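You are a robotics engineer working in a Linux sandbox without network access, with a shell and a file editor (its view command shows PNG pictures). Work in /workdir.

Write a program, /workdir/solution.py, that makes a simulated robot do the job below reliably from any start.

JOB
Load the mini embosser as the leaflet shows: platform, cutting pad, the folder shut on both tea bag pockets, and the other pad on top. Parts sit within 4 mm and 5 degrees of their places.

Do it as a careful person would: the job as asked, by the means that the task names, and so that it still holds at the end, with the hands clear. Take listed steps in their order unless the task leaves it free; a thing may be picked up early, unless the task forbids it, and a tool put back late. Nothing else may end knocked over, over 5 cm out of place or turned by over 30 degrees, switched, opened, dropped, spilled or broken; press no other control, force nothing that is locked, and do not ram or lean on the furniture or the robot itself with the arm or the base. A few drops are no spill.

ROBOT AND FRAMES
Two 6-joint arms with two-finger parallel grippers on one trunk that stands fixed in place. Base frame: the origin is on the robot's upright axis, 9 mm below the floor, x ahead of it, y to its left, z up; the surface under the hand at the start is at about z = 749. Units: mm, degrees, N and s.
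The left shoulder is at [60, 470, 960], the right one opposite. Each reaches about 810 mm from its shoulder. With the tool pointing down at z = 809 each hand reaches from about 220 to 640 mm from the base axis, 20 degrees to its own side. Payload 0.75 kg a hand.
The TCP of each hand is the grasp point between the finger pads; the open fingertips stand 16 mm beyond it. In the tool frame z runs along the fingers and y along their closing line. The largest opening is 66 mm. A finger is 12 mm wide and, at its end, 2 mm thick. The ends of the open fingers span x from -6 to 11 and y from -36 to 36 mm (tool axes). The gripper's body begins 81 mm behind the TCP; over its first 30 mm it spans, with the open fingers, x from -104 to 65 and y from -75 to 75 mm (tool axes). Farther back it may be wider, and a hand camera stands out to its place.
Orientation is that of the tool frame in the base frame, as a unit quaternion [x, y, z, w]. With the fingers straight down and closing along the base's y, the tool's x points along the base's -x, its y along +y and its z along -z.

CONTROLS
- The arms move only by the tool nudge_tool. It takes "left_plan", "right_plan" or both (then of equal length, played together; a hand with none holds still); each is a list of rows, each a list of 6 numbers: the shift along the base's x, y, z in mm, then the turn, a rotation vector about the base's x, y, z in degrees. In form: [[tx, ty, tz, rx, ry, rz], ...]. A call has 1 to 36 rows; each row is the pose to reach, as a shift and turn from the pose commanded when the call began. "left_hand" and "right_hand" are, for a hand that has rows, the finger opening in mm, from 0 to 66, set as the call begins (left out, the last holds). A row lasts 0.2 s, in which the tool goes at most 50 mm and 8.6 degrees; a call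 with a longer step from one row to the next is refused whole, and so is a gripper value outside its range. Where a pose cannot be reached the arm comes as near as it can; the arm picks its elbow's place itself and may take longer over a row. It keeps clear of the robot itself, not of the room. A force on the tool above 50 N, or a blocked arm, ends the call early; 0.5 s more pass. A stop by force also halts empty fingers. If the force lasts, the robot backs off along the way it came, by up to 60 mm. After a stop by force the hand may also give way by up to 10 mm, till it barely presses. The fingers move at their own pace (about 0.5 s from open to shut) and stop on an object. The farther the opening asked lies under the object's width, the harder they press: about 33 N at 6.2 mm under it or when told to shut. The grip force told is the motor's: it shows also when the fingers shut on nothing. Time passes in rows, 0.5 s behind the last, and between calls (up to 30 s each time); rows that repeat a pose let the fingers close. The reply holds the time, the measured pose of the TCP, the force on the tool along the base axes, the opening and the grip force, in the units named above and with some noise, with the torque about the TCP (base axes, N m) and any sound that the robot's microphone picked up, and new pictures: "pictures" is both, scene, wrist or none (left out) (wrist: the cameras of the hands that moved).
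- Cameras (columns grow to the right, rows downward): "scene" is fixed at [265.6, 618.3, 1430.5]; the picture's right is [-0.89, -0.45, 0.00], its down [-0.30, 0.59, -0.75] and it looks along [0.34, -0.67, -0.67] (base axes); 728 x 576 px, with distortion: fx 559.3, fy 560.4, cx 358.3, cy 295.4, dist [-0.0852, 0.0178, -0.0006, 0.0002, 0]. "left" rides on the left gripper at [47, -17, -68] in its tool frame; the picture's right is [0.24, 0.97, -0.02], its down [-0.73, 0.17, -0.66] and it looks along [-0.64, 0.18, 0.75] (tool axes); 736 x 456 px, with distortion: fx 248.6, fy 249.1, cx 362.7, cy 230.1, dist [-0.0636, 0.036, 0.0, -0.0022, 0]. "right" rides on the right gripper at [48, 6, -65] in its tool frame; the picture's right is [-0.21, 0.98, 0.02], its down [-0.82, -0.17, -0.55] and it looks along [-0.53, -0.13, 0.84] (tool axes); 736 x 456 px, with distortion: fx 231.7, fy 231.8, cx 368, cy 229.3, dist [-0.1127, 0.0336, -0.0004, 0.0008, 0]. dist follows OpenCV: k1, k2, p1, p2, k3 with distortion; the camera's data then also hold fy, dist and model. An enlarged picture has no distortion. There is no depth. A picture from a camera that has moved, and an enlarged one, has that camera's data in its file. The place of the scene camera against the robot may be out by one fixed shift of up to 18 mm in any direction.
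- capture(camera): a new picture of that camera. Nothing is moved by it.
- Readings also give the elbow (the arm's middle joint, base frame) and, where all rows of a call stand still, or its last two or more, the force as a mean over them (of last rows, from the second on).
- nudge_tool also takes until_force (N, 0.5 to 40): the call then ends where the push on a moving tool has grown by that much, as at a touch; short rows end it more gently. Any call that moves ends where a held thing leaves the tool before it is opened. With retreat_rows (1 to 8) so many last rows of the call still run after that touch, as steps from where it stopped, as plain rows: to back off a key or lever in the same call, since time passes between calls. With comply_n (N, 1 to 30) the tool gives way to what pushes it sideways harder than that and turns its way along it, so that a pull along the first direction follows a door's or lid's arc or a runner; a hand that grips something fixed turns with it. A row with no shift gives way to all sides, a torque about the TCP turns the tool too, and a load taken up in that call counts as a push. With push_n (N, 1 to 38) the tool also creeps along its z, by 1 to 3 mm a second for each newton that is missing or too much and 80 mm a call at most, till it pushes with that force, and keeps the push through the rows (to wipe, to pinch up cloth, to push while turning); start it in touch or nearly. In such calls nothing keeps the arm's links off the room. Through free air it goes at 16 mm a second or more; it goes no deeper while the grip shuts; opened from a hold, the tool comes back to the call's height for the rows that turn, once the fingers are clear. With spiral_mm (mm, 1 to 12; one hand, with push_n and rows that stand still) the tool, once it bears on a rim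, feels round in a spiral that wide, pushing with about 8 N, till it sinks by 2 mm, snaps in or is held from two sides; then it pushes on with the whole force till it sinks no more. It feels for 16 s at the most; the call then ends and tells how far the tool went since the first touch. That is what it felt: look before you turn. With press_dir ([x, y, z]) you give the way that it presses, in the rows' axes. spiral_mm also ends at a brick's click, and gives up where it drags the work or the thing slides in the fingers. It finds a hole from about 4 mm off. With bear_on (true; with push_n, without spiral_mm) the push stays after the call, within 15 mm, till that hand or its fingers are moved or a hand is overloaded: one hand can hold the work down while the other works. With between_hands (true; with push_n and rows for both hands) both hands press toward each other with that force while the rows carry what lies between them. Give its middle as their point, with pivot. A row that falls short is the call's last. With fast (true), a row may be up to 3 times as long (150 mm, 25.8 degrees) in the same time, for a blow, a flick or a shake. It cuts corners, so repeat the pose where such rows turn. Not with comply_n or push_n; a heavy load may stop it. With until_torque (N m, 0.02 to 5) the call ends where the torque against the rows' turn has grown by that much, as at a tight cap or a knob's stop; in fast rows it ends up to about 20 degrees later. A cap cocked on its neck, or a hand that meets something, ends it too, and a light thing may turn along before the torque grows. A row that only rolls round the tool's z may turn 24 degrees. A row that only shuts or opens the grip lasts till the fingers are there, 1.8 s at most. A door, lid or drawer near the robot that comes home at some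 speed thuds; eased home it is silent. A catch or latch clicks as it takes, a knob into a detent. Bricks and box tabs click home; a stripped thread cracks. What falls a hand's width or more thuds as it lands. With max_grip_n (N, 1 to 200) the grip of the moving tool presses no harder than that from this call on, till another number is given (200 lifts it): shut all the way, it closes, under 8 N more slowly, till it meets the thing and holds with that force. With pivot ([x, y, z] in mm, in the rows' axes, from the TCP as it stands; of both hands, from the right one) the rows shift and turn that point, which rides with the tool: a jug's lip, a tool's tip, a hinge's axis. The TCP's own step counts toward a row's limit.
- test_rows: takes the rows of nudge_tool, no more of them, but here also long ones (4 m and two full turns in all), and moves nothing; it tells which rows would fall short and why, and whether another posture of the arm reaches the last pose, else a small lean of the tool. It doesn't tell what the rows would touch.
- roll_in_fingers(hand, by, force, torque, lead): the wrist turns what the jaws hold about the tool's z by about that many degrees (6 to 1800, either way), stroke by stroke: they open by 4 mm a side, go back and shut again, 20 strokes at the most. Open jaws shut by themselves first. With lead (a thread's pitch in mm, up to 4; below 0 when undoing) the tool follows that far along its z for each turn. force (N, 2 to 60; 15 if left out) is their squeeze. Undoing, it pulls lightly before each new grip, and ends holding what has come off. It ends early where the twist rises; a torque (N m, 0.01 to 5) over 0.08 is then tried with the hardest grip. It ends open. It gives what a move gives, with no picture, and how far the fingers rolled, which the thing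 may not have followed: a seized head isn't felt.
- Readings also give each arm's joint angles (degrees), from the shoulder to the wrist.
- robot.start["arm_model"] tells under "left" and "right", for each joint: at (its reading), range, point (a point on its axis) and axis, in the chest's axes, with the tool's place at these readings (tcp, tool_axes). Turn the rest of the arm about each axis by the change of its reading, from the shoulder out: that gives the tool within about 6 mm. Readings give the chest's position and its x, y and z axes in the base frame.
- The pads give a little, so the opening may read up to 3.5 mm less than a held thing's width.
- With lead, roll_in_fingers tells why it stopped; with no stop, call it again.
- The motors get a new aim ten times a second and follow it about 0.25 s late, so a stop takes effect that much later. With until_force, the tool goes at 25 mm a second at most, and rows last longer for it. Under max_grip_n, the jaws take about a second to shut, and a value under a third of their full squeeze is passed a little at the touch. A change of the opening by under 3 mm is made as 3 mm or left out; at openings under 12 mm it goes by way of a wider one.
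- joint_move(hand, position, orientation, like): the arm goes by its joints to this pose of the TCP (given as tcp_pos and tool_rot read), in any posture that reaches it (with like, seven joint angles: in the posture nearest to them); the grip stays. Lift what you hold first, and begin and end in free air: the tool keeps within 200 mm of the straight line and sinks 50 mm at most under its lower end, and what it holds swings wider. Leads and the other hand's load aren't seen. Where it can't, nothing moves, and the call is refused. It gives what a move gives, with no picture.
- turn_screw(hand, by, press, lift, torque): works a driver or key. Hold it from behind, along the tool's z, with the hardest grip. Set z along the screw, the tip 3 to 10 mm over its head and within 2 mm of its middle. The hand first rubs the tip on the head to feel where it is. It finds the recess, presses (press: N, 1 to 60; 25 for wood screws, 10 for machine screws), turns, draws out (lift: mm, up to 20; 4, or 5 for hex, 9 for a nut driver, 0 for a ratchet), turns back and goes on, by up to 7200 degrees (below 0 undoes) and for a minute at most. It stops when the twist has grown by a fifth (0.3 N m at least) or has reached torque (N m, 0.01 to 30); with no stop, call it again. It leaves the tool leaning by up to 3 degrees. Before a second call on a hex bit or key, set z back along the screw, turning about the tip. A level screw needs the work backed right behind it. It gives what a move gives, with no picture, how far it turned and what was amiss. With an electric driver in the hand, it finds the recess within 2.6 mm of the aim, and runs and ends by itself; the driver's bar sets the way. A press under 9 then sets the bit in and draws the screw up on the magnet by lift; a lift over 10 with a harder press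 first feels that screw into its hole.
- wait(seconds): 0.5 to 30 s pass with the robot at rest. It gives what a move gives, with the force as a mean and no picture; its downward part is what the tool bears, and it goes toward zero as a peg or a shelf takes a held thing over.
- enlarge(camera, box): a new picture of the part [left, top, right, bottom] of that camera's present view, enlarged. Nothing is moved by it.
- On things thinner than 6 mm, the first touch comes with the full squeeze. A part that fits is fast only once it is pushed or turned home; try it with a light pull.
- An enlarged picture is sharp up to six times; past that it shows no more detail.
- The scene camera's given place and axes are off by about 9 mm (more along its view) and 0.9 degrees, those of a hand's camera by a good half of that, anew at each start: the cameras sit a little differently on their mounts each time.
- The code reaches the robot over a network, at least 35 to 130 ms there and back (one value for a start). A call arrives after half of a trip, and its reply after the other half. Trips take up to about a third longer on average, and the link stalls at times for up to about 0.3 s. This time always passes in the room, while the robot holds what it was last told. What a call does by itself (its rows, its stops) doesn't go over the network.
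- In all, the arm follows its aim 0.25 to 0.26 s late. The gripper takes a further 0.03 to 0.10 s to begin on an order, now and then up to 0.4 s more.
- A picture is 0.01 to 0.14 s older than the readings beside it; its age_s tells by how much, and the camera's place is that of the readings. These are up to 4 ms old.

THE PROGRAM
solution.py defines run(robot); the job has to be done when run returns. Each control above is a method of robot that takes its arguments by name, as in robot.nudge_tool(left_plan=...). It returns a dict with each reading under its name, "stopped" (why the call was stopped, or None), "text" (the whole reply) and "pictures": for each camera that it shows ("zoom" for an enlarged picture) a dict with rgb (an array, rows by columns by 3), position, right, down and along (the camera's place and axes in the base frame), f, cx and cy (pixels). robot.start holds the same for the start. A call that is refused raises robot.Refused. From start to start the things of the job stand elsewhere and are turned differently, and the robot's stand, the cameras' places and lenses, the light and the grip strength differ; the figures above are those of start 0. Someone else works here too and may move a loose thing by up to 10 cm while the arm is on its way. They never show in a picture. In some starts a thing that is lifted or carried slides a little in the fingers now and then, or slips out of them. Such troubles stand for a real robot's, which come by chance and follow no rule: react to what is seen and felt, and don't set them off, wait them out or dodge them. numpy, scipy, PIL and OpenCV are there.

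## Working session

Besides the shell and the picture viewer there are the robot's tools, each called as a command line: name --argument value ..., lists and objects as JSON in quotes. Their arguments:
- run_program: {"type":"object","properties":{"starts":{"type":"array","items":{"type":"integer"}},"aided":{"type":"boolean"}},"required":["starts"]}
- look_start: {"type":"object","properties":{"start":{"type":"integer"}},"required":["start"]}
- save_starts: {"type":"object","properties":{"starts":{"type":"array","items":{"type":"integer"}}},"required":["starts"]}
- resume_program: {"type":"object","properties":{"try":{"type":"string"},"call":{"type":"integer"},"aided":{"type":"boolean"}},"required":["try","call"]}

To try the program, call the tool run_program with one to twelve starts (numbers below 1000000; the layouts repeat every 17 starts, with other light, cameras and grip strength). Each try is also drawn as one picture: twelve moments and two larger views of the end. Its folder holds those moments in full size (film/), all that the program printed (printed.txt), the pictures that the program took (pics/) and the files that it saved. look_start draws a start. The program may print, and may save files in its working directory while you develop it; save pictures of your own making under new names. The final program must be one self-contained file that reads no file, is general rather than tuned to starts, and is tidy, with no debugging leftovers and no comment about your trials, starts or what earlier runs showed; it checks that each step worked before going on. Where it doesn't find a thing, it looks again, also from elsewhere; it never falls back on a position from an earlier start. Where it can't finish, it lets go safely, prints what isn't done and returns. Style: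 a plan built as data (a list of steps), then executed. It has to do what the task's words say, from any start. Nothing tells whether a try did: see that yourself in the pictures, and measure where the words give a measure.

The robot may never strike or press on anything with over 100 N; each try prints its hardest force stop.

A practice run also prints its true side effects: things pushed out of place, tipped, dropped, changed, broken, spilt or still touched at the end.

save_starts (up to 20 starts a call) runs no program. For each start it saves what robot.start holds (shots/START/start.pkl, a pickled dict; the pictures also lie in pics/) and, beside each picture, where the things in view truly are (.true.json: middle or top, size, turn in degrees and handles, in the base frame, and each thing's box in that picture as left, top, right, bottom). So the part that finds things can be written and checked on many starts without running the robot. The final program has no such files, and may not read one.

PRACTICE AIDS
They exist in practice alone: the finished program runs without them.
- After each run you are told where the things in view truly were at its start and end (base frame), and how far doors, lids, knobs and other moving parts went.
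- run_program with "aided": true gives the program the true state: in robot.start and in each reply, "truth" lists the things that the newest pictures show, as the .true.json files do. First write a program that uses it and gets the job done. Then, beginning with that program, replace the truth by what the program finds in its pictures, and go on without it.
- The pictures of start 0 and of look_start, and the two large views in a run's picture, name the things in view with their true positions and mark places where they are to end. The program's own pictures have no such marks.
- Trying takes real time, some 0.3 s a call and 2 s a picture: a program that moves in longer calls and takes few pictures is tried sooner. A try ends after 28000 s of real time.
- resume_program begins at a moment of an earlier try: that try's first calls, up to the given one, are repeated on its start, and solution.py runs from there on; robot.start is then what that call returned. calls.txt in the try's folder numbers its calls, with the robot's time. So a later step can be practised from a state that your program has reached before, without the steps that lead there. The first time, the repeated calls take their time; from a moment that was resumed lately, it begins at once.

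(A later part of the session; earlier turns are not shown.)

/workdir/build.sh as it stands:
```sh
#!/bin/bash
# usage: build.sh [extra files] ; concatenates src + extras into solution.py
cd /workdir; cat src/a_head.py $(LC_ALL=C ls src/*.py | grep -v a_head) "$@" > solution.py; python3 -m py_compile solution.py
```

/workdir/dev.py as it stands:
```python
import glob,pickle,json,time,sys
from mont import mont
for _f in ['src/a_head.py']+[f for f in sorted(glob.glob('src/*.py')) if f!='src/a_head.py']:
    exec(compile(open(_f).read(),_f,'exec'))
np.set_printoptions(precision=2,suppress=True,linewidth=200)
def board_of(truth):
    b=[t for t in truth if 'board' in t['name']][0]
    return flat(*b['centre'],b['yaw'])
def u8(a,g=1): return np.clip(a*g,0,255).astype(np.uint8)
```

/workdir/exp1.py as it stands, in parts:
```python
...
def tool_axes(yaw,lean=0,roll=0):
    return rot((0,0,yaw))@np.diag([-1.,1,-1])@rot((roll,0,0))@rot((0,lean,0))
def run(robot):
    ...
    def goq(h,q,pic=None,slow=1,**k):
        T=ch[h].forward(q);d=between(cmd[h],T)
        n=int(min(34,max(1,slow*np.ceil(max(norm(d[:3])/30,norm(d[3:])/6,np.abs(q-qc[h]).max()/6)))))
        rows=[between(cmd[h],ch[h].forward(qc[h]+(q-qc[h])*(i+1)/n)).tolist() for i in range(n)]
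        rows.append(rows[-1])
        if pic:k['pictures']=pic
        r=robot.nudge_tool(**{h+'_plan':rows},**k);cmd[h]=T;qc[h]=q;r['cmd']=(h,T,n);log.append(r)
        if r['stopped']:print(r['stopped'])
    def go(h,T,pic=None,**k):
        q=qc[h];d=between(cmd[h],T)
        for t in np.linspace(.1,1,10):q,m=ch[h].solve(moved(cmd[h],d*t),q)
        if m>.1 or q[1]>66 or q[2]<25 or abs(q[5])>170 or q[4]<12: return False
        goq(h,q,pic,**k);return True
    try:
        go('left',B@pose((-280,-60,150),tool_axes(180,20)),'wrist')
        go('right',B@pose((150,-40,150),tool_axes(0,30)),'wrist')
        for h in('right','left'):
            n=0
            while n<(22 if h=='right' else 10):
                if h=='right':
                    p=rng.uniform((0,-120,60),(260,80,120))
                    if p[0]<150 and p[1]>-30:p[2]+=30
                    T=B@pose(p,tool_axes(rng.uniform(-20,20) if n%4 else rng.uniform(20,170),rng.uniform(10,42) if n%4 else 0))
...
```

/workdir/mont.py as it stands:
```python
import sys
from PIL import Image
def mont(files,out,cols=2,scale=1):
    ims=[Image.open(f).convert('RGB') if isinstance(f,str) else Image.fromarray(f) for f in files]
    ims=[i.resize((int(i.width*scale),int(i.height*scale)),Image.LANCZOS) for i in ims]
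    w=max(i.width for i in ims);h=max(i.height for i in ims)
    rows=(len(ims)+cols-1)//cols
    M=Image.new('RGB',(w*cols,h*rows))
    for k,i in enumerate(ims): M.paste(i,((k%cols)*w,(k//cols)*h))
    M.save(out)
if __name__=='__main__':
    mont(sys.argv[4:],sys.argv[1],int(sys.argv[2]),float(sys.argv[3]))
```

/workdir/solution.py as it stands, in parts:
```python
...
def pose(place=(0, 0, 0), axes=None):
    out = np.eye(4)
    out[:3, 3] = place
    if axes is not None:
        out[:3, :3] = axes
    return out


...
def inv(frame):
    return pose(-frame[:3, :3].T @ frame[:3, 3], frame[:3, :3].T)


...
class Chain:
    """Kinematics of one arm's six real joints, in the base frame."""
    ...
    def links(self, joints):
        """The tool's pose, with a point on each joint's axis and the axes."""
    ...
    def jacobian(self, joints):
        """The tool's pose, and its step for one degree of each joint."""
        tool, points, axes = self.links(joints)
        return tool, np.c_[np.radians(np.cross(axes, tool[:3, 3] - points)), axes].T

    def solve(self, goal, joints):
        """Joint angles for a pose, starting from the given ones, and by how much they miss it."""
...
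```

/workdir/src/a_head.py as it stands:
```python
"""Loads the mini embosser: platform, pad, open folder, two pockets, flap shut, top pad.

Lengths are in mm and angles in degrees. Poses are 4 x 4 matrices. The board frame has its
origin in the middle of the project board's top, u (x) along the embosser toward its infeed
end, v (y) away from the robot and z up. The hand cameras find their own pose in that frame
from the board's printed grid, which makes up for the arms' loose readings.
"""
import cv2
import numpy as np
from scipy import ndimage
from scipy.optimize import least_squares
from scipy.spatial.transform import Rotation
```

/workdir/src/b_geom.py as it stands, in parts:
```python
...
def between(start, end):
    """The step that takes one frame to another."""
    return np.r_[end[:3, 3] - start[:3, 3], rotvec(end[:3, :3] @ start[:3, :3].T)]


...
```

run_program --starts '[13,2,8,4]' --aided true

```text
start 13: the program ran to its end; ended at 206 s after 104 calls; force stops 0; side effects: none; picture: runs/006_start13/film.png
truly, at the start (base frame, mm): mini platform middle [576.0, -267.0, 762.0], turned 83.0 degrees; mini cutting pad middle [485.0, -269.0, 767.0], turned -94.0 degrees; mini embossing folder middle [390.0, 195.0, 769.0], turned -102.0 degrees; small tea bag pocket middle [390.0, 32.0, 766.0], turned -88.0 degrees; small tea bag pocket middle [383.0, -83.0, 766.0], turned -96.0 degrees; mini cutting pad middle [382.0, -263.0, 767.0], turned -92.0 degrees; mini folder flap middle [446.0, 183.0, 769.0], turned to 180.0 degrees (shut 0.0, open 180.0); mini crank middle [554.0, 39.0, 822.0], turned to -0.0 degrees (shut 0.0, open 360.0); mini embosser middle [573.0, 9.0, 804.0], turned -93.0 degrees; mini roller middle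 [575.0, 31.0, 775.0], turned to -0.0 degrees (shut 0.0, open 360.0); grey project board middle [495.0, -49.0, 755.0], turned -93.0 degrees
truly, at the end (base frame, mm): mini platform middle [576.0, -267.0, 762.0], turned 83.0 degrees; mini cutting pad middle [485.0, -269.0, 767.0], turned -94.0 degrees; mini embossing folder middle [390.0, 195.0, 769.0], turned -102.0 degrees; small tea bag pocket middle [390.0, 32.0, 766.0], turned -88.0 degrees; small tea bag pocket middle [383.0, -83.0, 766.0], turned -96.0 degrees; mini cutting pad middle [382.0, -263.0, 767.0], turned -92.0 degrees; mini folder flap middle [446.0, 183.0, 769.0], turned to 180.0 degrees (shut 0.0, open 180.0); mini crank middle [554.0, 39.0, 822.0], turned to -0.0 degrees (shut 0.0, open 360.0); grey project board middle [495.0, -49.0, 755.0], turned -93.0 degrees; mini roller middle [575.0, 31.0, 775.0], turned to -0.0 degrees (shut 0.0, open 360.0); mini embosser middle [573.0, 9.0, 804.0], turned -93.0 degrees; leaflet middle [771.0, -26.0, 876.0], turned -96.0 degrees
truly, parts that move: mini folder flap turns from 0 (shut) to 180 (open) degrees: 180 at the start, 180 to 180 on the way, 180 at the end; mini crank turns from 0 (shut) to 360 (open) degrees: -0 at the start, -0 to -0 on the way, -0 at the end; mini roller turns from 0 (shut) to 360 (open) degrees: -0 at the start, -0 to -0 on the way, -0 at the end

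start 2: the program ran to its end; ended at 213 s after 104 calls; force stops 0; side effects: none; picture: runs/006_start2/film.png
truly, at the start (base frame, mm): mini platform middle [612.0, -231.0, 758.0], turned 86.0 degrees; mini cutting pad middle [499.0, -275.0, 763.0], turned -84.0 degrees; mini embossing folder middle [332.0, 167.0, 764.0], turned 94.0 degrees; small tea bag pocket middle [353.0, 5.0, 762.0], turned -78.0 degrees; small tea bag pocket middle [366.0, -110.0, 762.0], turned -86.0 degrees; mini cutting pad middle [397.0, -287.0, 763.0], turned -82.0 degrees; mini folder flap middle [275.0, 163.0, 764.0], turned to 180.0 degrees (shut 0.0, open 180.0); mini crank middle [514.0, 40.0, 818.0], turned to -0.0 degrees (shut 0.0, open 360.0); mini embosser middle [538.0, 13.0, 800.0], turned -83.0 degrees; mini roller middle [536.0, 36.0, 771.0], turned to -0.0 degrees (shut 0.0, open 360.0); grey project board middle [471.0, -57.0, 751.0], turned -83.0 degrees
truly, at the end (base frame, mm): mini platform middle [612.0, -231.0, 758.0], turned 86.0 degrees; mini cutting pad middle [499.0, -275.0, 763.0], turned -84.0 degrees; mini embossing folder middle [332.0, 167.0, 764.0], turned 94.0 degrees; small tea bag pocket middle [353.0, 5.0, 762.0], turned -78.0 degrees; small tea bag pocket middle [366.0, -110.0, 762.0], turned -86.0 degrees; mini cutting pad middle [397.0, -287.0, 763.0], turned -82.0 degrees; grey project board middle [471.0, -57.0, 751.0], turned -83.0 degrees; mini folder flap middle [275.0, 163.0, 764.0], turned to 180.0 degrees (shut 0.0, open 180.0); mini crank middle [514.0, 40.0, 818.0], turned to -0.0 degrees (shut 0.0, open 360.0); mini embosser middle [538.0, 13.0, 800.0], turned -83.0 degrees; mini roller middle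 [536.0, 36.0, 771.0], turned to -0.0 degrees (shut 0.0, open 360.0); leaflet middle [745.0, -4.0, 872.0], turned -81.0 degrees
truly, parts that move: mini folder flap turns from 0 (shut) to 180 (open) degrees: 180 at the start, 180 to 180 on the way, 180 at the end; mini crank turns from 0 (shut) to 360 (open) degrees: -0 at the start, -0 to -0 on the way, -0 at the end; mini roller turns from 0 (shut) to 360 (open) degrees: -0 at the start, -0 to -0 on the way, -0 at the end

start 8: the program ran to its end; ended at 211 s after 104 calls; force stops 0; side effects: none; picture: runs/006_start8/film.png
truly, at the start (base frame, mm): mini platform middle [656.0, -372.0, 762.0], turned -68.0 degrees; mini cutting pad middle [506.0, -302.0, 767.0], turned -89.0 degrees; mini embossing folder middle [368.0, 149.0, 769.0], turned -102.0 degrees; small tea bag pocket middle [383.0, -11.0, 766.0], turned -83.0 degrees; small tea bag pocket middle [387.0, -126.0, 766.0], turned -91.0 degrees; mini cutting pad middle [403.0, -306.0, 767.0], turned -87.0 degrees; mini folder flap middle [424.0, 137.0, 769.0], turned to 180.0 degrees (shut 0.0, open 180.0); mini crank middle [546.0, 11.0, 822.0], turned to -0.0 degrees (shut 0.0, open 360.0); grey project board middle [495.0, -82.0, 756.0], turned -88.0 degrees; mini embosser middle [568.0, -18.0, 805.0], turned -88.0 degrees; mini roller middle [567.0, 5.0, 775.0], turned to -0.0 degrees (shut 0.0, open 360.0)
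truly, at the end (base frame, mm): mini platform middle [656.0, -372.0, 762.0], turned -68.0 degrees; mini cutting pad middle [506.0, -302.0, 767.0], turned -89.0 degrees; mini embossing folder middle [368.0, 149.0, 769.0], turned -102.0 degrees; small tea bag pocket middle [383.0, -11.0, 766.0], turned -83.0 degrees; small tea bag pocket middle [387.0, -126.0, 766.0], turned -91.0 degrees; mini cutting pad middle [403.0, -306.0, 767.0], turned -87.0 degrees; mini folder flap middle [424.0, 137.0, 769.0], turned to 180.0 degrees (shut 0.0, open 180.0); grey project board middle [495.0, -82.0, 756.0], turned -88.0 degrees; mini crank middle [546.0, 11.0, 822.0], turned to -0.0 degrees (shut 0.0, open 360.0); mini embosser middle [568.0, -18.0, 805.0], turned -88.0 degrees; mini roller middle [567.0, 5.0, 775.0], turned to -0.0 degrees (shut 0.0, open 360.0); leaflet middle [809.0, -63.0, 876.0], turned -84.0 degrees
truly, parts that move: mini folder flap turns from 0 (shut) to 180 (open) degrees: 180 at the start, 180 to 180 on the way, 180 at the end; mini crank turns from 0 (shut) to 360 (open) degrees: -0 at the start, -0 to -0 on the way, -0 at the end; mini roller turns from 0 (shut) to 360 (open) degrees: -0 at the start, -0 to -0 on the way, -0 at the end

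start 4: the program ran to its end; ended at 217 s after 104 calls; force stops 0; side effects: none; picture: runs/006_start4/film.png
truly, at the start (base frame, mm): mini platform middle [594.0, -383.0, 761.0], turned -80.0 degrees; mini cutting pad middle [471.0, -317.0, 766.0], turned -90.0 degrees; mini embossing folder middle [346.0, 137.0, 767.0], turned 103.0 degrees; small tea bag pocket middle [352.0, -24.0, 765.0], turned -84.0 degrees; small tea bag pocket middle [354.0, -139.0, 765.0], turned -92.0 degrees; mini cutting pad middle [368.0, -319.0, 766.0], turned -88.0 degrees; mini crank middle [515.0, -4.0, 820.0], turned to -0.0 degrees (shut 0.0, open 360.0); mini folder flap middle [291.0, 124.0, 767.0], turned to 180.0 degrees (shut 0.0, open 180.0); mini embosser middle [537.0, -33.0, 803.0], turned -89.0 degrees; grey project board middle [463.0, -97.0, 754.0], turned -89.0 degrees
truly, at the end (base frame, mm): mini platform middle [594.0, -383.0, 761.0], turned -80.0 degrees; mini cutting pad middle [471.0, -317.0, 766.0], turned -90.0 degrees; mini embossing folder middle [346.0, 137.0, 767.0], turned 103.0 degrees; small tea bag pocket middle [352.0, -24.0, 765.0], turned -84.0 degrees; small tea bag pocket middle [354.0, -139.0, 765.0], turned -92.0 degrees; mini cutting pad middle [368.0, -319.0, 766.0], turned -88.0 degrees; mini folder flap middle [291.0, 124.0, 767.0], turned to 180.0 degrees (shut 0.0, open 180.0); grey project board middle [463.0, -97.0, 754.0], turned -89.0 degrees; mini crank middle [515.0, -4.0, 820.0], turned to -0.0 degrees (shut 0.0, open 360.0); mini embosser middle [537.0, -33.0, 803.0], turned -89.0 degrees; mini roller middle [536.0, -10.0, 773.0], turned to -0.0 degrees (shut 0.0, open 360.0); leaflet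 middle [769.0, -89.0, 875.0], turned -96.0 degrees
truly, parts that move: mini crank turns from 0 (shut) to 360 (open) degrees: -0 at the start, -0 to -0 on the way, -0 at the end; mini folder flap turns from 0 (shut) to 180 (open) degrees: 180 at the start, 180 to 180 on the way, 180 at the end; mini roller turns from 0 (shut) to 360 (open) degrees: -0 at the start, -0 to -0 on the way, -0 at the end
```

```bash
cd /workdir
cat > t.py <<'E'
from dev import *
import matplotlib
E
python3 t.py 2>&1 | tail -1
cat > t.py <<'E'
from dev import *
def reading(r,h): return pose(r[h+'_tcp_pos'],Rotation.from_quat(r[h+'_tool_rot']).as_matrix())
W=np.full((4*220,6*260,3),255,np.uint8)
for si,s in enumerate((13,2,8,4)):
  L=pickle.load(open(f'runs/006_start{s}/log.pkl','rb'))
  for h in ('right','left'):
    c=Chain(L[0],h);Q=[];QC=[];G=[];JI=[];N=[];TAU=[]
    for r in L[1:]:
        if r['cmd'][0]!=h:continue
        q=np.array(r[h+'_joint angles'])[c.real];Q.append(q);QC.append(c.solve(r['cmd'][1],q)[0]);N.append(r['cmd'][2])
        T,P,A=c.links(q);J=c.jacobian(q)[1];JI.append(np.linalg.inv(J)[:,:3])
        TAU.append(np.degrees(J[:3]).T@r[h+'_force']/1000+J[3:].T@r[h+'_torque'])
        ms=[(2,(P[1]+P[2])/2,.8),(3,P[2]*.5+P[4]*.5,.8),(6,P[4]+T[:3,2]*85,.8)]
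        G.append([sum(m*np.cross(p-P[j],(0,0,-9.81))@A[j]/1000 for k,p,m in ms if k>j) for j in range(6)])
    Q,QC,G,JI,TAU=map(np.array,(Q,QC,G,JI,TAU));E=(QC-Q)[1:];D=np.diff(Q,axis=0);G=G[1:];JI=JI[1:];TAU=TAU[1:]
    m=np.abs(D)>.15
    def res(p): return E+JI@p[:3]-np.sign(D)*(p[3:9]+p[15:21]*np.abs(G))-p[9:15]*G
    f=least_squares(lambda p:np.r_[(res(p)*m).ravel(),p[9:]*.05],np.zeros(21),loss='soft_l1',f_scale=.1);p=f.x
    print(s,h,'off',p[:3],'dead',p[3:9],'grav',p[9:15],'gd',p[15:21],'rms',np.sqrt((res(p)**2*m).sum(0)/m.sum(0)))
    e=E+JI@p[:3]-p[9:15]*G
    print('   kp',[np.round(np.polyfit(e[:,j],TAU[:,j],1),2) for j in range(6)])
    if h=='right':
      for j in range(6):
        cv2.line(W,(j*260,si*220+110),(j*260+250,si*220+110),(200,200,200));cv2.line(W,(j*260+130,si*220),(j*260+130,si*220+210),(200,200,200))
        for d,y in zip(D[:,j],e[:,j]): cv2.circle(W,(int(j*260+130+np.arcsinh(d*2)*22),int(si*220+110-y*80)),2,(255,0,0),-1)
mont([W],'my/a.png',1)
E
python3 t.py
```

```text
ModuleNotFoundError: No module named 'matplotlib'
13 right off [-4.89 -1.17 11.2 ] dead [ 0.16  0.92  0.29  0.02 -0.16  0.08] grav [ 0.   -0.3   0.1  -2.48  1.9   0.16] gd [-0.    0.06  0.03  0.13  2.86  0.04] rms [0.2  0.33 0.33 0.4  0.45 0.44]
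   kp [array([-0.95,  0.02]), array([-0.3 ,  1.08]), array([-5.34,  0.37]), array([0.05, 0.03]), array([-0.06,  0.31]), array([-0.01, -0.01])]
13 left off [-1.02 -0.89  6.35] dead [ 0.17  1.93 -1.05  0.01  0.12  0.13] grav [-0.   -0.12 -0.17 -4.56 -2.38  0.02] gd [ 0.   -0.13  0.44  0.34  1.27  0.  ] rms [0.15 0.5  0.25 0.3  0.27 0.48]
   kp [array([-0.68, -0.04]), array([-0.53,  0.74]), array([-5.9 , -0.47]), array([ 0.03, -0.08]), array([ 2.03, -0.68]), array([-0.02, -0.01])]
2 right off [-1.6   0.21  6.25] dead [ 0.13  1.02  0.8   0.25  0.2  -0.04] grav [ 0.   -0.15 -0.12 -2.27 -0.4   0.06] gd [ 0.   -0.   -0.13 -0.88 -0.66  0.01] rms [0.2  0.32 0.31 0.32 0.3  0.37]
   kp [array([-0.79, -0.04]), array([-0.17,  1.11]), array([-5.04,  0.51]), array([-0.01,  0.  ]), array([-0.2 ,  0.26]), array([-0.01, -0.  ])]
2 left off [-5.16 -0.03 11.64] dead [0.08 1.17 1.6  0.41 0.46 0.01] grav [-0.   -0.35  0.16 -5.84  1.49  0.03] gd [-0.    0.01 -0.37 -1.58 -0.08  0.01] rms [0.3  0.14 0.16 0.47 0.32 0.5 ]
   kp [array([-1.  ,  0.35]), array([-0.82,  0.65]), array([-4.7 ,  0.39]), array([-0.13,  0.03]), array([ 1.07, -0.1 ]), array([0.02, 0.01])]
8 right off [-1.67  0.95  7.26] dead [ 0.16  0.63  1.72  0.3   0.1  -0.15] grav [-0.   -0.21 -0.02 -3.53 -1.17  0.03] gd [ 0.    0.07 -0.43 -1.34  0.27  0.01] rms [0.23 0.21 0.35 0.4  0.31 0.47]
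   kp [array([-0.84, -0.03]), array([-0.29,  0.85]), array([-4.19,  0.5 ]), array([-0.02,  0.02]), array([ 3.08, -0.37]), array([0.02, 0.  ])]
8 left off [-7.26  2.49 14.24] dead [ 0.14  2.28  2.63  0.49  0.1  -0.03] grav [-0.   -0.42  0.41 -4.58  2.43  0.03] gd [-0.   -0.15 -0.72 -2.78  3.79 -0.  ] rms [0.22 0.18 0.27 0.38 0.32 0.48]
   kp [array([-0.36,  0.15]), array([-0.47,  0.12]), array([-5.72,  0.36]), array([-0.02,  0.  ]), array([ 2.01, -0.58]), array([ 0.01, -0.02])]
4 right off [-3.27 -0.23  6.58] dead [ 0.13  1.26  0.74  0.17  0.22 -0.02] grav [ 0.   -0.24  0.04 -3.24 -0.95 -0.19] gd [ 0.   -0.02 -0.1  -0.8  -0.52  0.01] rms [0.2  0.17 0.3  0.23 0.35 0.43]
   kp [array([-0.77, -0.1 ]), array([-0.32,  0.79]), array([-4.58, -0.02]), array([-0.14,  0.03]), array([ 1.31, -0.29]), array([ 0.01, -0.01])]
4 left off [-6.65  2.09 16.11] dead [ 0.14 -1.29  1.38  0.46  0.31 -0.  ] grav [ 0.   -0.41  0.32 -4.2  -0.96  0.07] gd [-0.    0.38 -0.29 -2.11 -2.48  0.  ] rms [0.27 0.23 0.28 0.4  0.39 0.35]
   kp [array([-0.55,  0.2 ]), array([-0.6 ,  0.51]), array([-5.45,  0.12]), array([-0.17,  0.04]), array([ 1.56, -0.64]), array([ 0.02, -0.01])]
```

View /workdir/my/a.png

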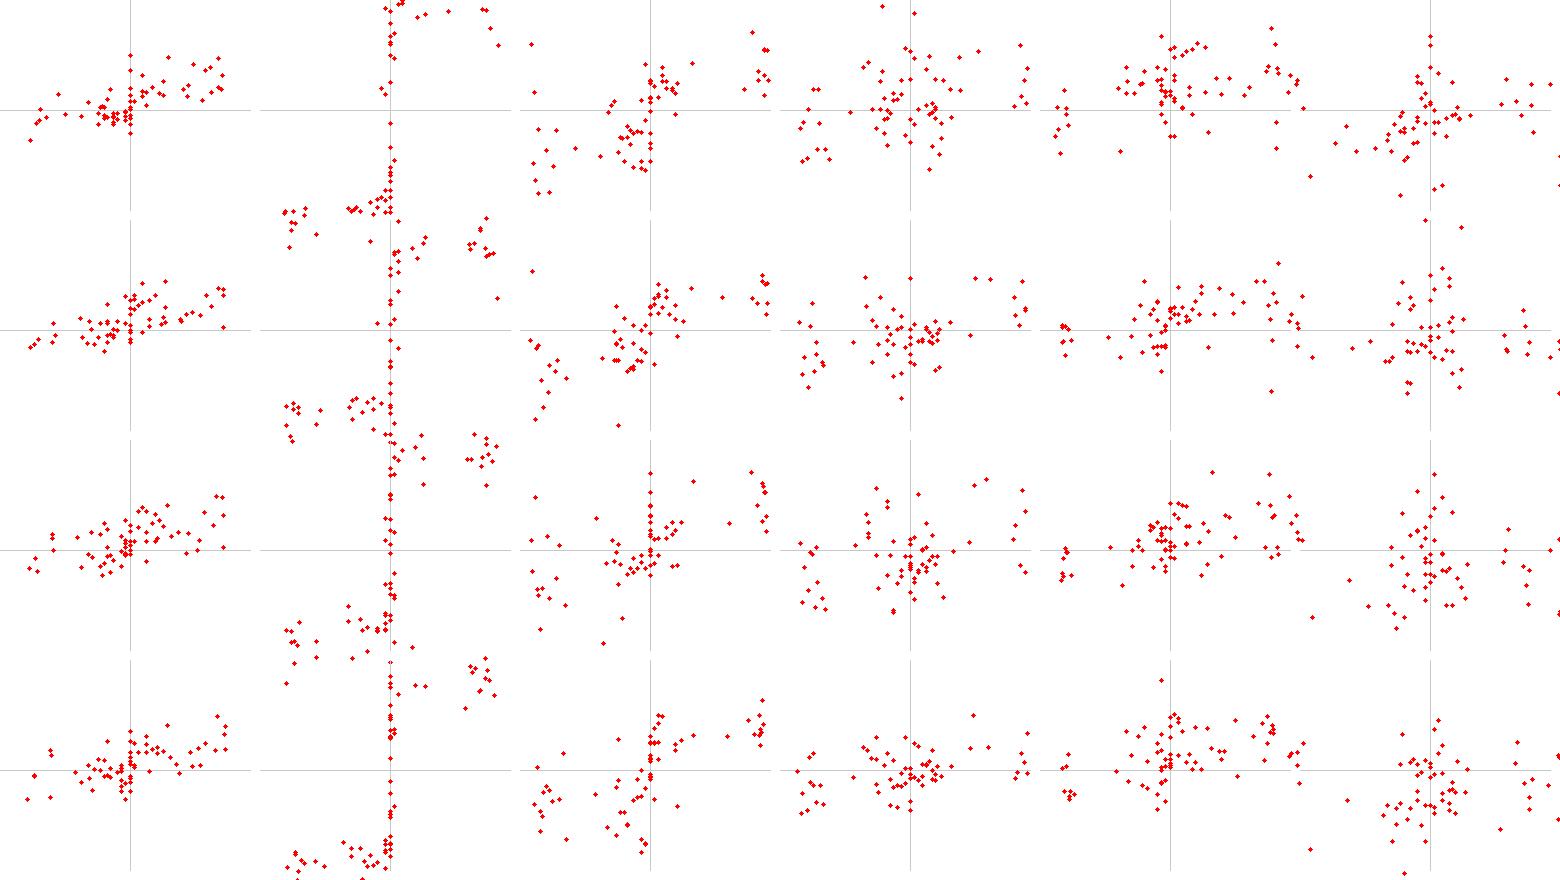

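```bash
cd /workdir; cat >> dev.py <<'E'
def reading(r,h): return pose(r[h+'_tcp_pos'],Rotation.from_quat(r[h+'_tool_rot']).as_matrix())
E
cat > t.py <<'E'
from dev import *
L=pickle.load(open(f'runs/006_start2/log.pkl','rb'));h='right';c=Chain(L[0],h);q0=c.at;t0=0
for r in L[1:34]+L[-10:]:
    if r['cmd'][0]!=h:t0=r['t'];continue
    q=np.array(r[h+'_joint angles'])[c.real];qc=c.solve(r['cmd'][1],q)[0];J=c.jacobian(q)[1]
    tau=np.degrees(J[:3]).T@r[h+'_force']/1000+J[3:].T@r[h+'_torque']
    print(r['cmd'][2],round(r['t']-t0,1),np.round(q-q0,1),qc-q,np.round(tau[:3],1));q0=q;t0=r['t']
E
python3 t.py | tr -s ' '
```

```text
15 3.8 [-37.9 12. 22.8 33.8 -39. 27.7] [-0.09 0.78 -0.1 0.66 -0.4 -0.31] [-0.2 -2. -1.9]
28 6.5 [ 8.1 32.8 -52.7 -33.4 24.8 -136.6] [ 0.33 -0.18 0.08 -0.54 -1.28 0.1 ] [0.1 2.8 5.7]
28 6.4 [ 1.2 -23.1 47.9 30.8 -33.1 148.7] [-0.03 -1.53 0.08 1.01 -0.53 -0.95] [-2. 0.3 -3.9]
5 1.8 [ 2.5 11.7 -24. 3.9 4.5 7.3] [ 0.01 0.6 -1.01 0.88 -0.28 -0.61] [1.2 0.2 3. ]
1 1.0 [-0.3 0.6 -0.1 0.1 -0.3 -0.1] [-0.12 0.54 -0.87 0.51 -0.68 -0.74] [2. 1.1 4.3]
2 1.2 [ 0. 0. 0.4 0.5 -2.3 -1.5] [-0.12 0.3 -0.11 0.92 -0.82 -0.94] [-0.5 -2.4 -2.3]
3 1.4 [ 0. 0. 0.5 0.1 1. -0.6] [-0.27 -0.08 -0.41 1.01 0.08 -1.34] [-0.4 -1.1 -2.4]
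1 1.0 [-0.4 1.1 0.7 0.8 -0.3 -1.9] [-0.21 0.65 -0.53 0.81 -0.08 -0.93] [ 0.3 -2.1 -1. ]
2 1.1 [ 0. 0.2 -0.5 -0.6 0.1 -0.6] [-0.06 0.55 -1.14 0.8 -0.24 -1.18] [0.3 0.7 3.9]
3 1.4 [ 0. 0.1 -0.2 -0.6 0.2 0.4] [-0.15 0.54 -0.9 0.94 0.09 -0.77] [1.7 1. 4.1]
8 2.4 [ -8.6 -27.2 41.3 -21.5 -4.1 8.2] [-0.28 -1.11 0.26 0.75 -0.98 -0.66] [-0.7 0.3 -3.7]
18 4.4 [ -2.3 22.8 -43.1 -13.6 24.6 -96.4] [ 0.06 0.48 -0.73 -0.39 -0.51 -0.07] [0.4 1.4 4.6]
15 3.8 [ 10.3 -15.9 42.2 48.4 -25.4 58.8] [ 0.15 -0.9 0.13 1.4 -0.41 -1.28] [-1.4 0.6 -3.4]
1 1.0 [ 0.1 -0.4 0.4 0.9 -1.4 0. ] [ 0.23 -0.92 -0.06 1.19 -0.5 -1.05] [-1.2 0.9 -2.7]
2 1.2 [ 1.2 -0.4 0.1 0.8 0. 0.6] [ 0.13 -0.79 -0.89 1.07 -0.27 -0.85] [0.2 3. 1.5]
3 1.4 [-0.1 -1.3 -0.4 -0.5 0.6 0.6] [-0.08 -0.82 -0.59 1.16 -0.17 -1.27] [-0.4 2.4 0.6]
1 0.9 [-1.5 -1.1 0.2 0.6 -0.1 0.1] [-0.05 -0.8 0.01 1.18 -0.65 -1.37] [-0.7 0.5 -3.1]
2 1.2 [ 0.2 0. 1.1 0.3 -0.5 -0.4] [ 0.16 -0.37 -0.3 1.11 -0.23 -1.2 ] [-1. 0.9 -1.9]
3 1.4 [ 1.1 -1.5 0. -0.2 -1.2 0.9] [ 0.01 -0.9 -0.43 1.34 -0.32 -1.81] [-0.5 2.4 1. ]
10 2.8 [ -7.5 27.3 -56.4 -29.6 32.2 17.2] [-0.15 0.39 -0.64 0.23 -0.19 -0.07] [1.8 2.1 5. ]
9 2.6 [ 4.3 -28.1 52.2 -1.1 -29.3 19. ] [ 0.08 -0.97 0.01 0.65 -1.16 -0.51] [-1.3 0.2 -3.8]
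23 5.4 [ 17.7 19.5 -34.4 -19.5 22.1 -104.6] [ 0.36 0.52 -0.95 -0.5 -0.43 -0.07] [-0.2 0.2 2.1]
1 0.9 [ 0.1 0.2 -1.1 0. -0.4 0. ] [ 0.29 0.33 -0.49 -0.08 -0.96 0.53] [-0.6 1.5 4.7]
2 1.2 [ 1.2 0. -2.1 0.9 1.9 -0.8] [ 0.46 -1.04 -0.61 -0.42 -0.57 0.43] [-0.2 2.8 2.8]
3 1.4 [-0.6 0. -0.6 -0.6 -0.1 0.3] [-0.07 -0.51 -0.76 -0.28 -0.78 0.61] [0.2 1.7 2.6]
1 1.0 [-0.6 0. -0.3 -0.2 -0.1 -0.5] [ 0.17 -0.26 -0.62 -0.84 -0.97 0.25] [0.5 1.6 3.5]
2 1.2 [-0.1 0. -1. 0.6 -0.2 0. ] [ 0.27 -1.28 -0.61 -0.13 -0.81 0.2 ] [0.1 2.4 2.5]
3 1.5 [ 0.3 0. -0.2 0.7 0. -1. ] [ 0.43 -1.65 -0.61 -0.45 -0.56 0.16] [-0.2 1.7 -0.4]
24 5.6 [-18.8 -16.2 41.4 41.5 -33.1 91.1] [-0.32 -1.01 0.23 1.84 -0.72 -1.86] [-0.8 1. -2.9]
6 1.9 [ 6.2 15.3 -25.3 -17.8 18.1 -3.8] [ 0.06 0.94 -1.34 0.5 0.07 -0.6 ] [0.7 0.5 3.9]
8 2.5 [-23.5 -5.8 6.6 -3.2 4.2 -8.6] [-0.28 -1.19 -0.15 0.42 -0.15 -0.58] [-1.1 0.2 -4. ]
1 0.9 [ 0. 0. 0.7 1.5 0.5 -0.6] [-0.08 -0.56 -0.25 0.7 -0.46 -0.52] [-0.1 0.8 -1.1]
1 1.2 [ 22.1 5.8 -10.8 3.8 -3.2 16.6] [ 0.07 -1.65 -0.24 0.73 -0.29 -0.61] [-1.6 0.3 -3.8]
1 1.2 [0. 0. 0. 0. 0. 0.] [ 0.07 -1.65 -0.24 0.73 -0.29 -0.61] [-0.9 1.2 -1.4]
1 1.2 [0. 0. 0. 0. 0. 0.] [ 0.07 -1.65 -0.24 0.73 -0.29 -0.61] [-0.9 2.1 -0.8]
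1 1.2 [0. 0. 0. 0. 0. 0.] [ 0.07 -1.65 -0.24 0.73 -0.29 -0.61] [-0.9 1.6 -1.1]
1 1.4 [0. 0. 0. 0. 0. 0.] [ 0.07 -1.65 -0.24 0.73 -0.29 -0.61] [-0.5 1.8 -0.8]
```

```bash
cd /workdir; python3 - <<'E'
s=open('exp1.py').read()
i=s.index("        go('left',B@pose((-280");j=s.index("    finally")
s=s[:i]+'''        go('right',B@pose((100,-20,100),tool_axes(0,35)))
        h='right';q0=qc[h].copy();f=open('out.txt','w')
        def show(tag):
            r=log[-1];T=pose(r[h+'_tcp_pos'],Rotation.from_quat(r[h+'_tool_rot']).as_matrix())
            q=np.array(r[h+'_joint angles'])[ch[h].real]
            print(tag,np.round(between(cmd[h],T),1),np.round(q-qc[h],1),file=f)
        for name,dq,slow,n in [('j6',[0,0,0,0,0,1.],1,3),('all',[1,3,2,1,1,1.],1,4),('allslow',[1,3,2,1,1,1.],5,4),('j1',[.5,0,0,0,0,0.],1,3),('tiny',[.02,0,0,0,0,0.],1,2)]:
            for i in range(n):
                goq(h,q0-dq,slow=slow);goq(h,q0.copy(),slow=slow);show(name)
            log.append(robot.wait(seconds=3));show('wait')
'''+s[j:]
open('exp2.py','w').write(s)
E
./build.sh exp2.py
```

```text
(no output)
```

run_program --starts '[2]' --aided true

```text
start 2: the program ran to its end; ended at 69 s after 38 calls; force stops 0; side effects: none; picture: runs/007_start2/film.png
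truly, at the start (base frame, mm): mini platform middle [612.0, -231.0, 758.0], turned 86.0 degrees; mini cutting pad middle [499.0, -275.0, 763.0], turned -84.0 degrees; mini embossing folder middle [332.0, 167.0, 764.0], turned 94.0 degrees; small tea bag pocket middle [353.0, 5.0, 762.0], turned -78.0 degrees; small tea bag pocket middle [366.0, -110.0, 762.0], turned -86.0 degrees; mini cutting pad middle [397.0, -287.0, 763.0], turned -82.0 degrees; mini folder flap middle [275.0, 163.0, 764.0], turned to 180.0 degrees (shut 0.0, open 180.0); mini crank middle [514.0, 40.0, 818.0], turned to -0.0 degrees (shut 0.0, open 360.0); mini embosser middle [538.0, 13.0, 800.0], turned -83.0 degrees; mini roller middle [536.0, 36.0, 771.0], turned to -0.0 degrees (shut 0.0, open 360.0); grey project board middle [471.0, -57.0, 751.0], turned -83.0 degrees
truly, at the end (base frame, mm): mini platform middle [612.0, -231.0, 758.0], turned 86.0 degrees; mini cutting pad middle [499.0, -275.0, 763.0], turned -84.0 degrees; mini embossing folder middle [332.0, 167.0, 764.0], turned 94.0 degrees; small tea bag pocket middle [353.0, 5.0, 762.0], turned -78.0 degrees; small tea bag pocket middle [366.0, -110.0, 762.0], turned -86.0 degrees; mini cutting pad middle [397.0, -287.0, 763.0], turned -82.0 degrees; grey project board middle [471.0, -57.0, 751.0], turned -83.0 degrees; mini embosser middle [538.0, 13.0, 800.0], turned -83.0 degrees; mini crank middle [514.0, 40.0, 818.0], turned to -0.0 degrees (shut 0.0, open 360.0); mini roller middle [536.0, 36.0, 771.0], turned to -0.0 degrees (shut 0.0, open 360.0); mini folder flap middle [275.0, 163.0, 764.0], turned to 180.0 degrees (shut 0.0, open 180.0); leaflet middle [745.0, -4.0, 872.0], turned -81.0 degrees
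truly, parts that move: mini folder flap turns from 0 (shut) to 180 (open) degrees: 180 at the start, 180 to 180 on the way, 180 at the end; mini crank turns from 0 (shut) to 360 (open) degrees: -0 at the start, -0 to -0 on the way, -0 at the end; mini roller turns from 0 (shut) to 360 (open) degrees: -0 at the start, -0 to -0 on the way, -0 at the end
```

```bash
cd /workdir; cat $(ls -d runs/* | tail -1)/out.txt | tr -s ' '
```

```text
j6 [-1.1 -1.9 3.3 -0.4 -0.2 -0.1] [-0. -0.7 0.3 -0.6 0.1 0.5]
j6 [-2. -2.7 1.8 -0.7 -0.1 0.1] [-0. -0.7 0.5 -0.9 0.1 0.5]
j6 [-2.1 -2.3 1.9 -0.5 0.1 -0. ] [-0. -0.7 0.6 -0.7 0.1 0.5]
wait [-2.1 -2.3 1.9 -0.5 0.1 -0. ] [-0. -0.7 0.6 -0.7 0.1 0.5]
all [ 1.3 -1.8 4.9 -0.4 -0.5 -0.4] [-0. -0.8 0.2 -0.8 -0.3 0.9]
all [ 0.4 -1.7 3.8 -0.6 -0.4 -0.1] [ 0.1 -0.6 0.1 -0.9 -0.1 0.8]
all [ 1.5 -2.9 4.6 -0.4 -0.5 -0.5] [-0.2 -0.8 0.3 -0.6 -0.2 0.7]
all [ 2. -3.3 4.5 -0.4 -0.4 -0.3] [-0.2 -0.7 0.1 -0.8 0. 0.6]
wait [ 1.9 -3.3 4.3 -0.4 -0.4 -0.3] [-0.2 -0.7 0.1 -0.8 0. 0.6]
allslow [-0.2 -1.4 4. -0.5 -0.4 -0.6] [ 0.1 -0.9 0.5 -0.7 -0.4 0.9]
allslow [ 1.5 -2.9 4.8 -0.2 -0.5 -0.5] [-0.2 -0.8 0.3 -0.6 -0.2 0.6]
allslow [ 1.4 -2.3 5. -0.3 -0.6 -0.4] [-0.1 -0.8 0.2 -0.7 -0.2 0.7]
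allslow [ 0.2 -3.4 4.1 -0.3 -0.5 -0.4] [-0.2 -0.9 0.6 -0.5 -0.2 0.4]
wait [ 0.1 -3.4 4.1 -0.3 -0.5 -0.4] [-0.2 -0.9 0.6 -0.5 -0.2 0.4]
j1 [-1.6 -4.1 1.7 -0.6 0.4 -0.4] [-0.2 -0.7 0.6 -0.8 0.2 1. ]
j1 [-1.1 -4.2 1.7 -0.6 0.3 -0.7] [-0.2 -0.7 0.6 -0.8 0. 1.1]
j1 [-1.5 -2.6 1.3 -0.7 0.2 -0.4] [ 0.1 -0.6 0.5 -0.9 0. 1.1]
wait [-1.5 -2.6 1.3 -0.7 0.2 -0.4] [ 0.1 -0.6 0.5 -0.9 0. 1.1]
tiny [-1.6 -2.6 1.2 -0.7 0.2 -0.4] [ 0.1 -0.6 0.5 -0.9 0. 1.1]
tiny [-1.6 -2.6 1.2 -0.7 0.2 -0.4] [ 0.1 -0.6 0.5 -0.9 0. 1.1]
wait [-1.6 -2.6 1.2 -0.7 0.2 -0.4] [ 0.1 -0.6 0.5 -0.9 0. 1.1]
```

```bash
cd /workdir; python3 - <<'E'
s=open('exp1.py').read()
i=s.index("        go('left',B@pose((-280");j=s.index("    finally")
s=s[:i]+'''        go('right',B@pose((100,-20,100),tool_axes(0,35)))
        h='right';q0=qc[h].copy();f=open('out.txt','w')
        def err():
            r=log[-1];T=pose(r[h+'_tcp_pos'],Rotation.from_quat(r[h+'_tool_rot']).as_matrix())
            return ch[h].solve(T,qc[h])[0]-qc[h]
        for a,slow in [(.05,1),(.1,1),(.2,1),(.6,1),(.6,3),(.6,6),(.6,12),(.6,30),(3,1),(3,30),(8,1)]:
            E=[]
            for i in range(14):
                goq(h,q0-np.array([a*(i%2),0,0,0,0,0.]),slow=slow);E.append(err())
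            E=np.array(E)
            print(a,slow,'step rms',np.round(np.diff(E,axis=0)[1:].std(0),2),'std',np.round(E[2::2].std(0),2),'j1',np.round(E[1:9,0],2),file=f)
'''+s[j:]
open('exp2.py','w').write(s)
E
./build.sh exp2.py
```

```text
(no output)
```

run_program --starts '[2]' --aided true

```text
start 2: the program ran to its end; ended at 372 s after 155 calls; force stops 0; side effects: none; picture: runs/008_start2/film.png
truly, at the start (base frame, mm): mini platform middle [612.0, -231.0, 758.0], turned 86.0 degrees; mini cutting pad middle [499.0, -275.0, 763.0], turned -84.0 degrees; mini embossing folder middle [332.0, 167.0, 764.0], turned 94.0 degrees; small tea bag pocket middle [353.0, 5.0, 762.0], turned -78.0 degrees; small tea bag pocket middle [366.0, -110.0, 762.0], turned -86.0 degrees; mini cutting pad middle [397.0, -287.0, 763.0], turned -82.0 degrees; mini folder flap middle [275.0, 163.0, 764.0], turned to 180.0 degrees (shut 0.0, open 180.0); mini crank middle [514.0, 40.0, 818.0], turned to -0.0 degrees (shut 0.0, open 360.0); mini embosser middle [538.0, 13.0, 800.0], turned -83.0 degrees; mini roller middle [536.0, 36.0, 771.0], turned to -0.0 degrees (shut 0.0, open 360.0); grey project board middle [471.0, -57.0, 751.0], turned -83.0 degrees
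truly, at the end (base frame, mm): mini platform middle [612.0, -231.0, 758.0], turned 86.0 degrees; mini cutting pad middle [499.0, -275.0, 763.0], turned -84.0 degrees; mini embossing folder middle [332.0, 167.0, 764.0], turned 94.0 degrees; small tea bag pocket middle [353.0, 5.0, 762.0], turned -78.0 degrees; small tea bag pocket middle [366.0, -110.0, 762.0], turned -86.0 degrees; mini cutting pad middle [397.0, -287.0, 763.0], turned -82.0 degrees; grey project board middle [471.0, -57.0, 751.0], turned -83.0 degrees; mini folder flap middle [275.0, 163.0, 764.0], turned to 180.0 degrees (shut 0.0, open 180.0); mini embosser middle [538.0, 13.0, 800.0], turned -83.0 degrees; mini crank middle [514.0, 40.0, 818.0], turned to -0.0 degrees (shut 0.0, open 360.0); mini roller middle [536.0, 36.0, 771.0], turned to -0.0 degrees (shut 0.0, open 360.0); leaflet middle [745.0, -4.0, 872.0], turned -81.0 degrees
truly, parts that move: mini folder flap turns from 0 (shut) to 180 (open) degrees: 180 at the start, 180 to 180 on the way, 180 at the end; mini crank turns from 0 (shut) to 360 (open) degrees: -0 at the start, -0 to -0 on the way, -0 at the end; mini roller turns from 0 (shut) to 360 (open) degrees: -0 at the start, -0 to -0 on the way, -0 at the end
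```

```bash
cd /workdir; cat $(ls -d runs/* | tail -1)/out.txt | tr -s ' '
```

```text
0.05 1 step rms [0.05 0.01 0.03 0.05 0.04 0.05] std [0.01 0.01 0.02 0.01 0.01 0. ] j1 [0.02 0.03 0.08 0.03 0.08 0.03 0.08 0.03]
0.1 1 step rms [0.1 0.01 0.05 0.07 0.03 0.06] std [0.02 0.02 0.07 0.09 0.04 0.08] j1 [ 0.12 0.02 0.12 0.02 0.07 -0.03 0.07 -0.03]
0.2 1 step rms [0.2 0. 0. 0. 0. 0. ] std [0. 0. 0. 0. 0. 0.] j1 [0.25 0.05 0.25 0.05 0.25 0.05 0.25 0.05]
0.6 1 step rms [0.37 0.04 0.07 0.29 0.15 0.17] std [0.08 0.03 0.05 0.17 0.11 0.1 ] j1 [ 0.11 -0.07 0.2 -0.18 0.11 -0.23 0.33 -0.2 ]
0.6 3 step rms [0.4 0.06 0.1 0.25 0.19 0.25] std [0.04 0.02 0.08 0.15 0.17 0.19] j1 [ 0.27 -0.05 0.32 -0.15 0.27 -0.18 0.27 -0.13]
0.6 6 step rms [0.34 0.03 0.07 0.18 0.17 0.2 ] std [0.05 0.02 0.05 0.21 0.13 0.21] j1 [ 0.19 -0.02 0.18 -0.15 0.23 -0.12 0.38 -0.07]
0.6 12 step rms [0.33 0.05 0.09 0.17 0.15 0.2 ] std [0.03 0.04 0.08 0.08 0.11 0.11] j1 [ 0.15 -0.07 0.3 -0.02 0.23 -0.04 0.37 -0.06]
0.6 30 step rms [0.32 0.02 0.05 0.15 0.11 0.23] std [0.06 0.01 0.02 0.07 0.08 0.12] j1 [ 0.16 -0.08 0.18 -0.11 0.25 -0.1 0.25 -0.12]
3 1 step rms [0.37 0.08 0.15 0.22 0.15 0.12] std [0.09 0.04 0.1 0.11 0.13 0.08] j1 [ 0.28 -0.07 0.41 0.12 0.21 -0.09 0.31 0.02]
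3 30 step rms [0.25 0.1 0.2 0.28 0.22 0.4 ] std [0.05 0.03 0.08 0.14 0.1 0.11] j1 [ 0.14 -0.11 0.19 -0.08 0.31 -0.07 0.05 -0.1 ]
8 1 step rms [0.34 0.2 0.32 0.2 0.18 0.26] std [0.09 0.06 0.22 0.17 0.09 0.19] j1 [ 0.21 -0.02 0.32 0.05 0.11 0. 0.18 -0.18]
```

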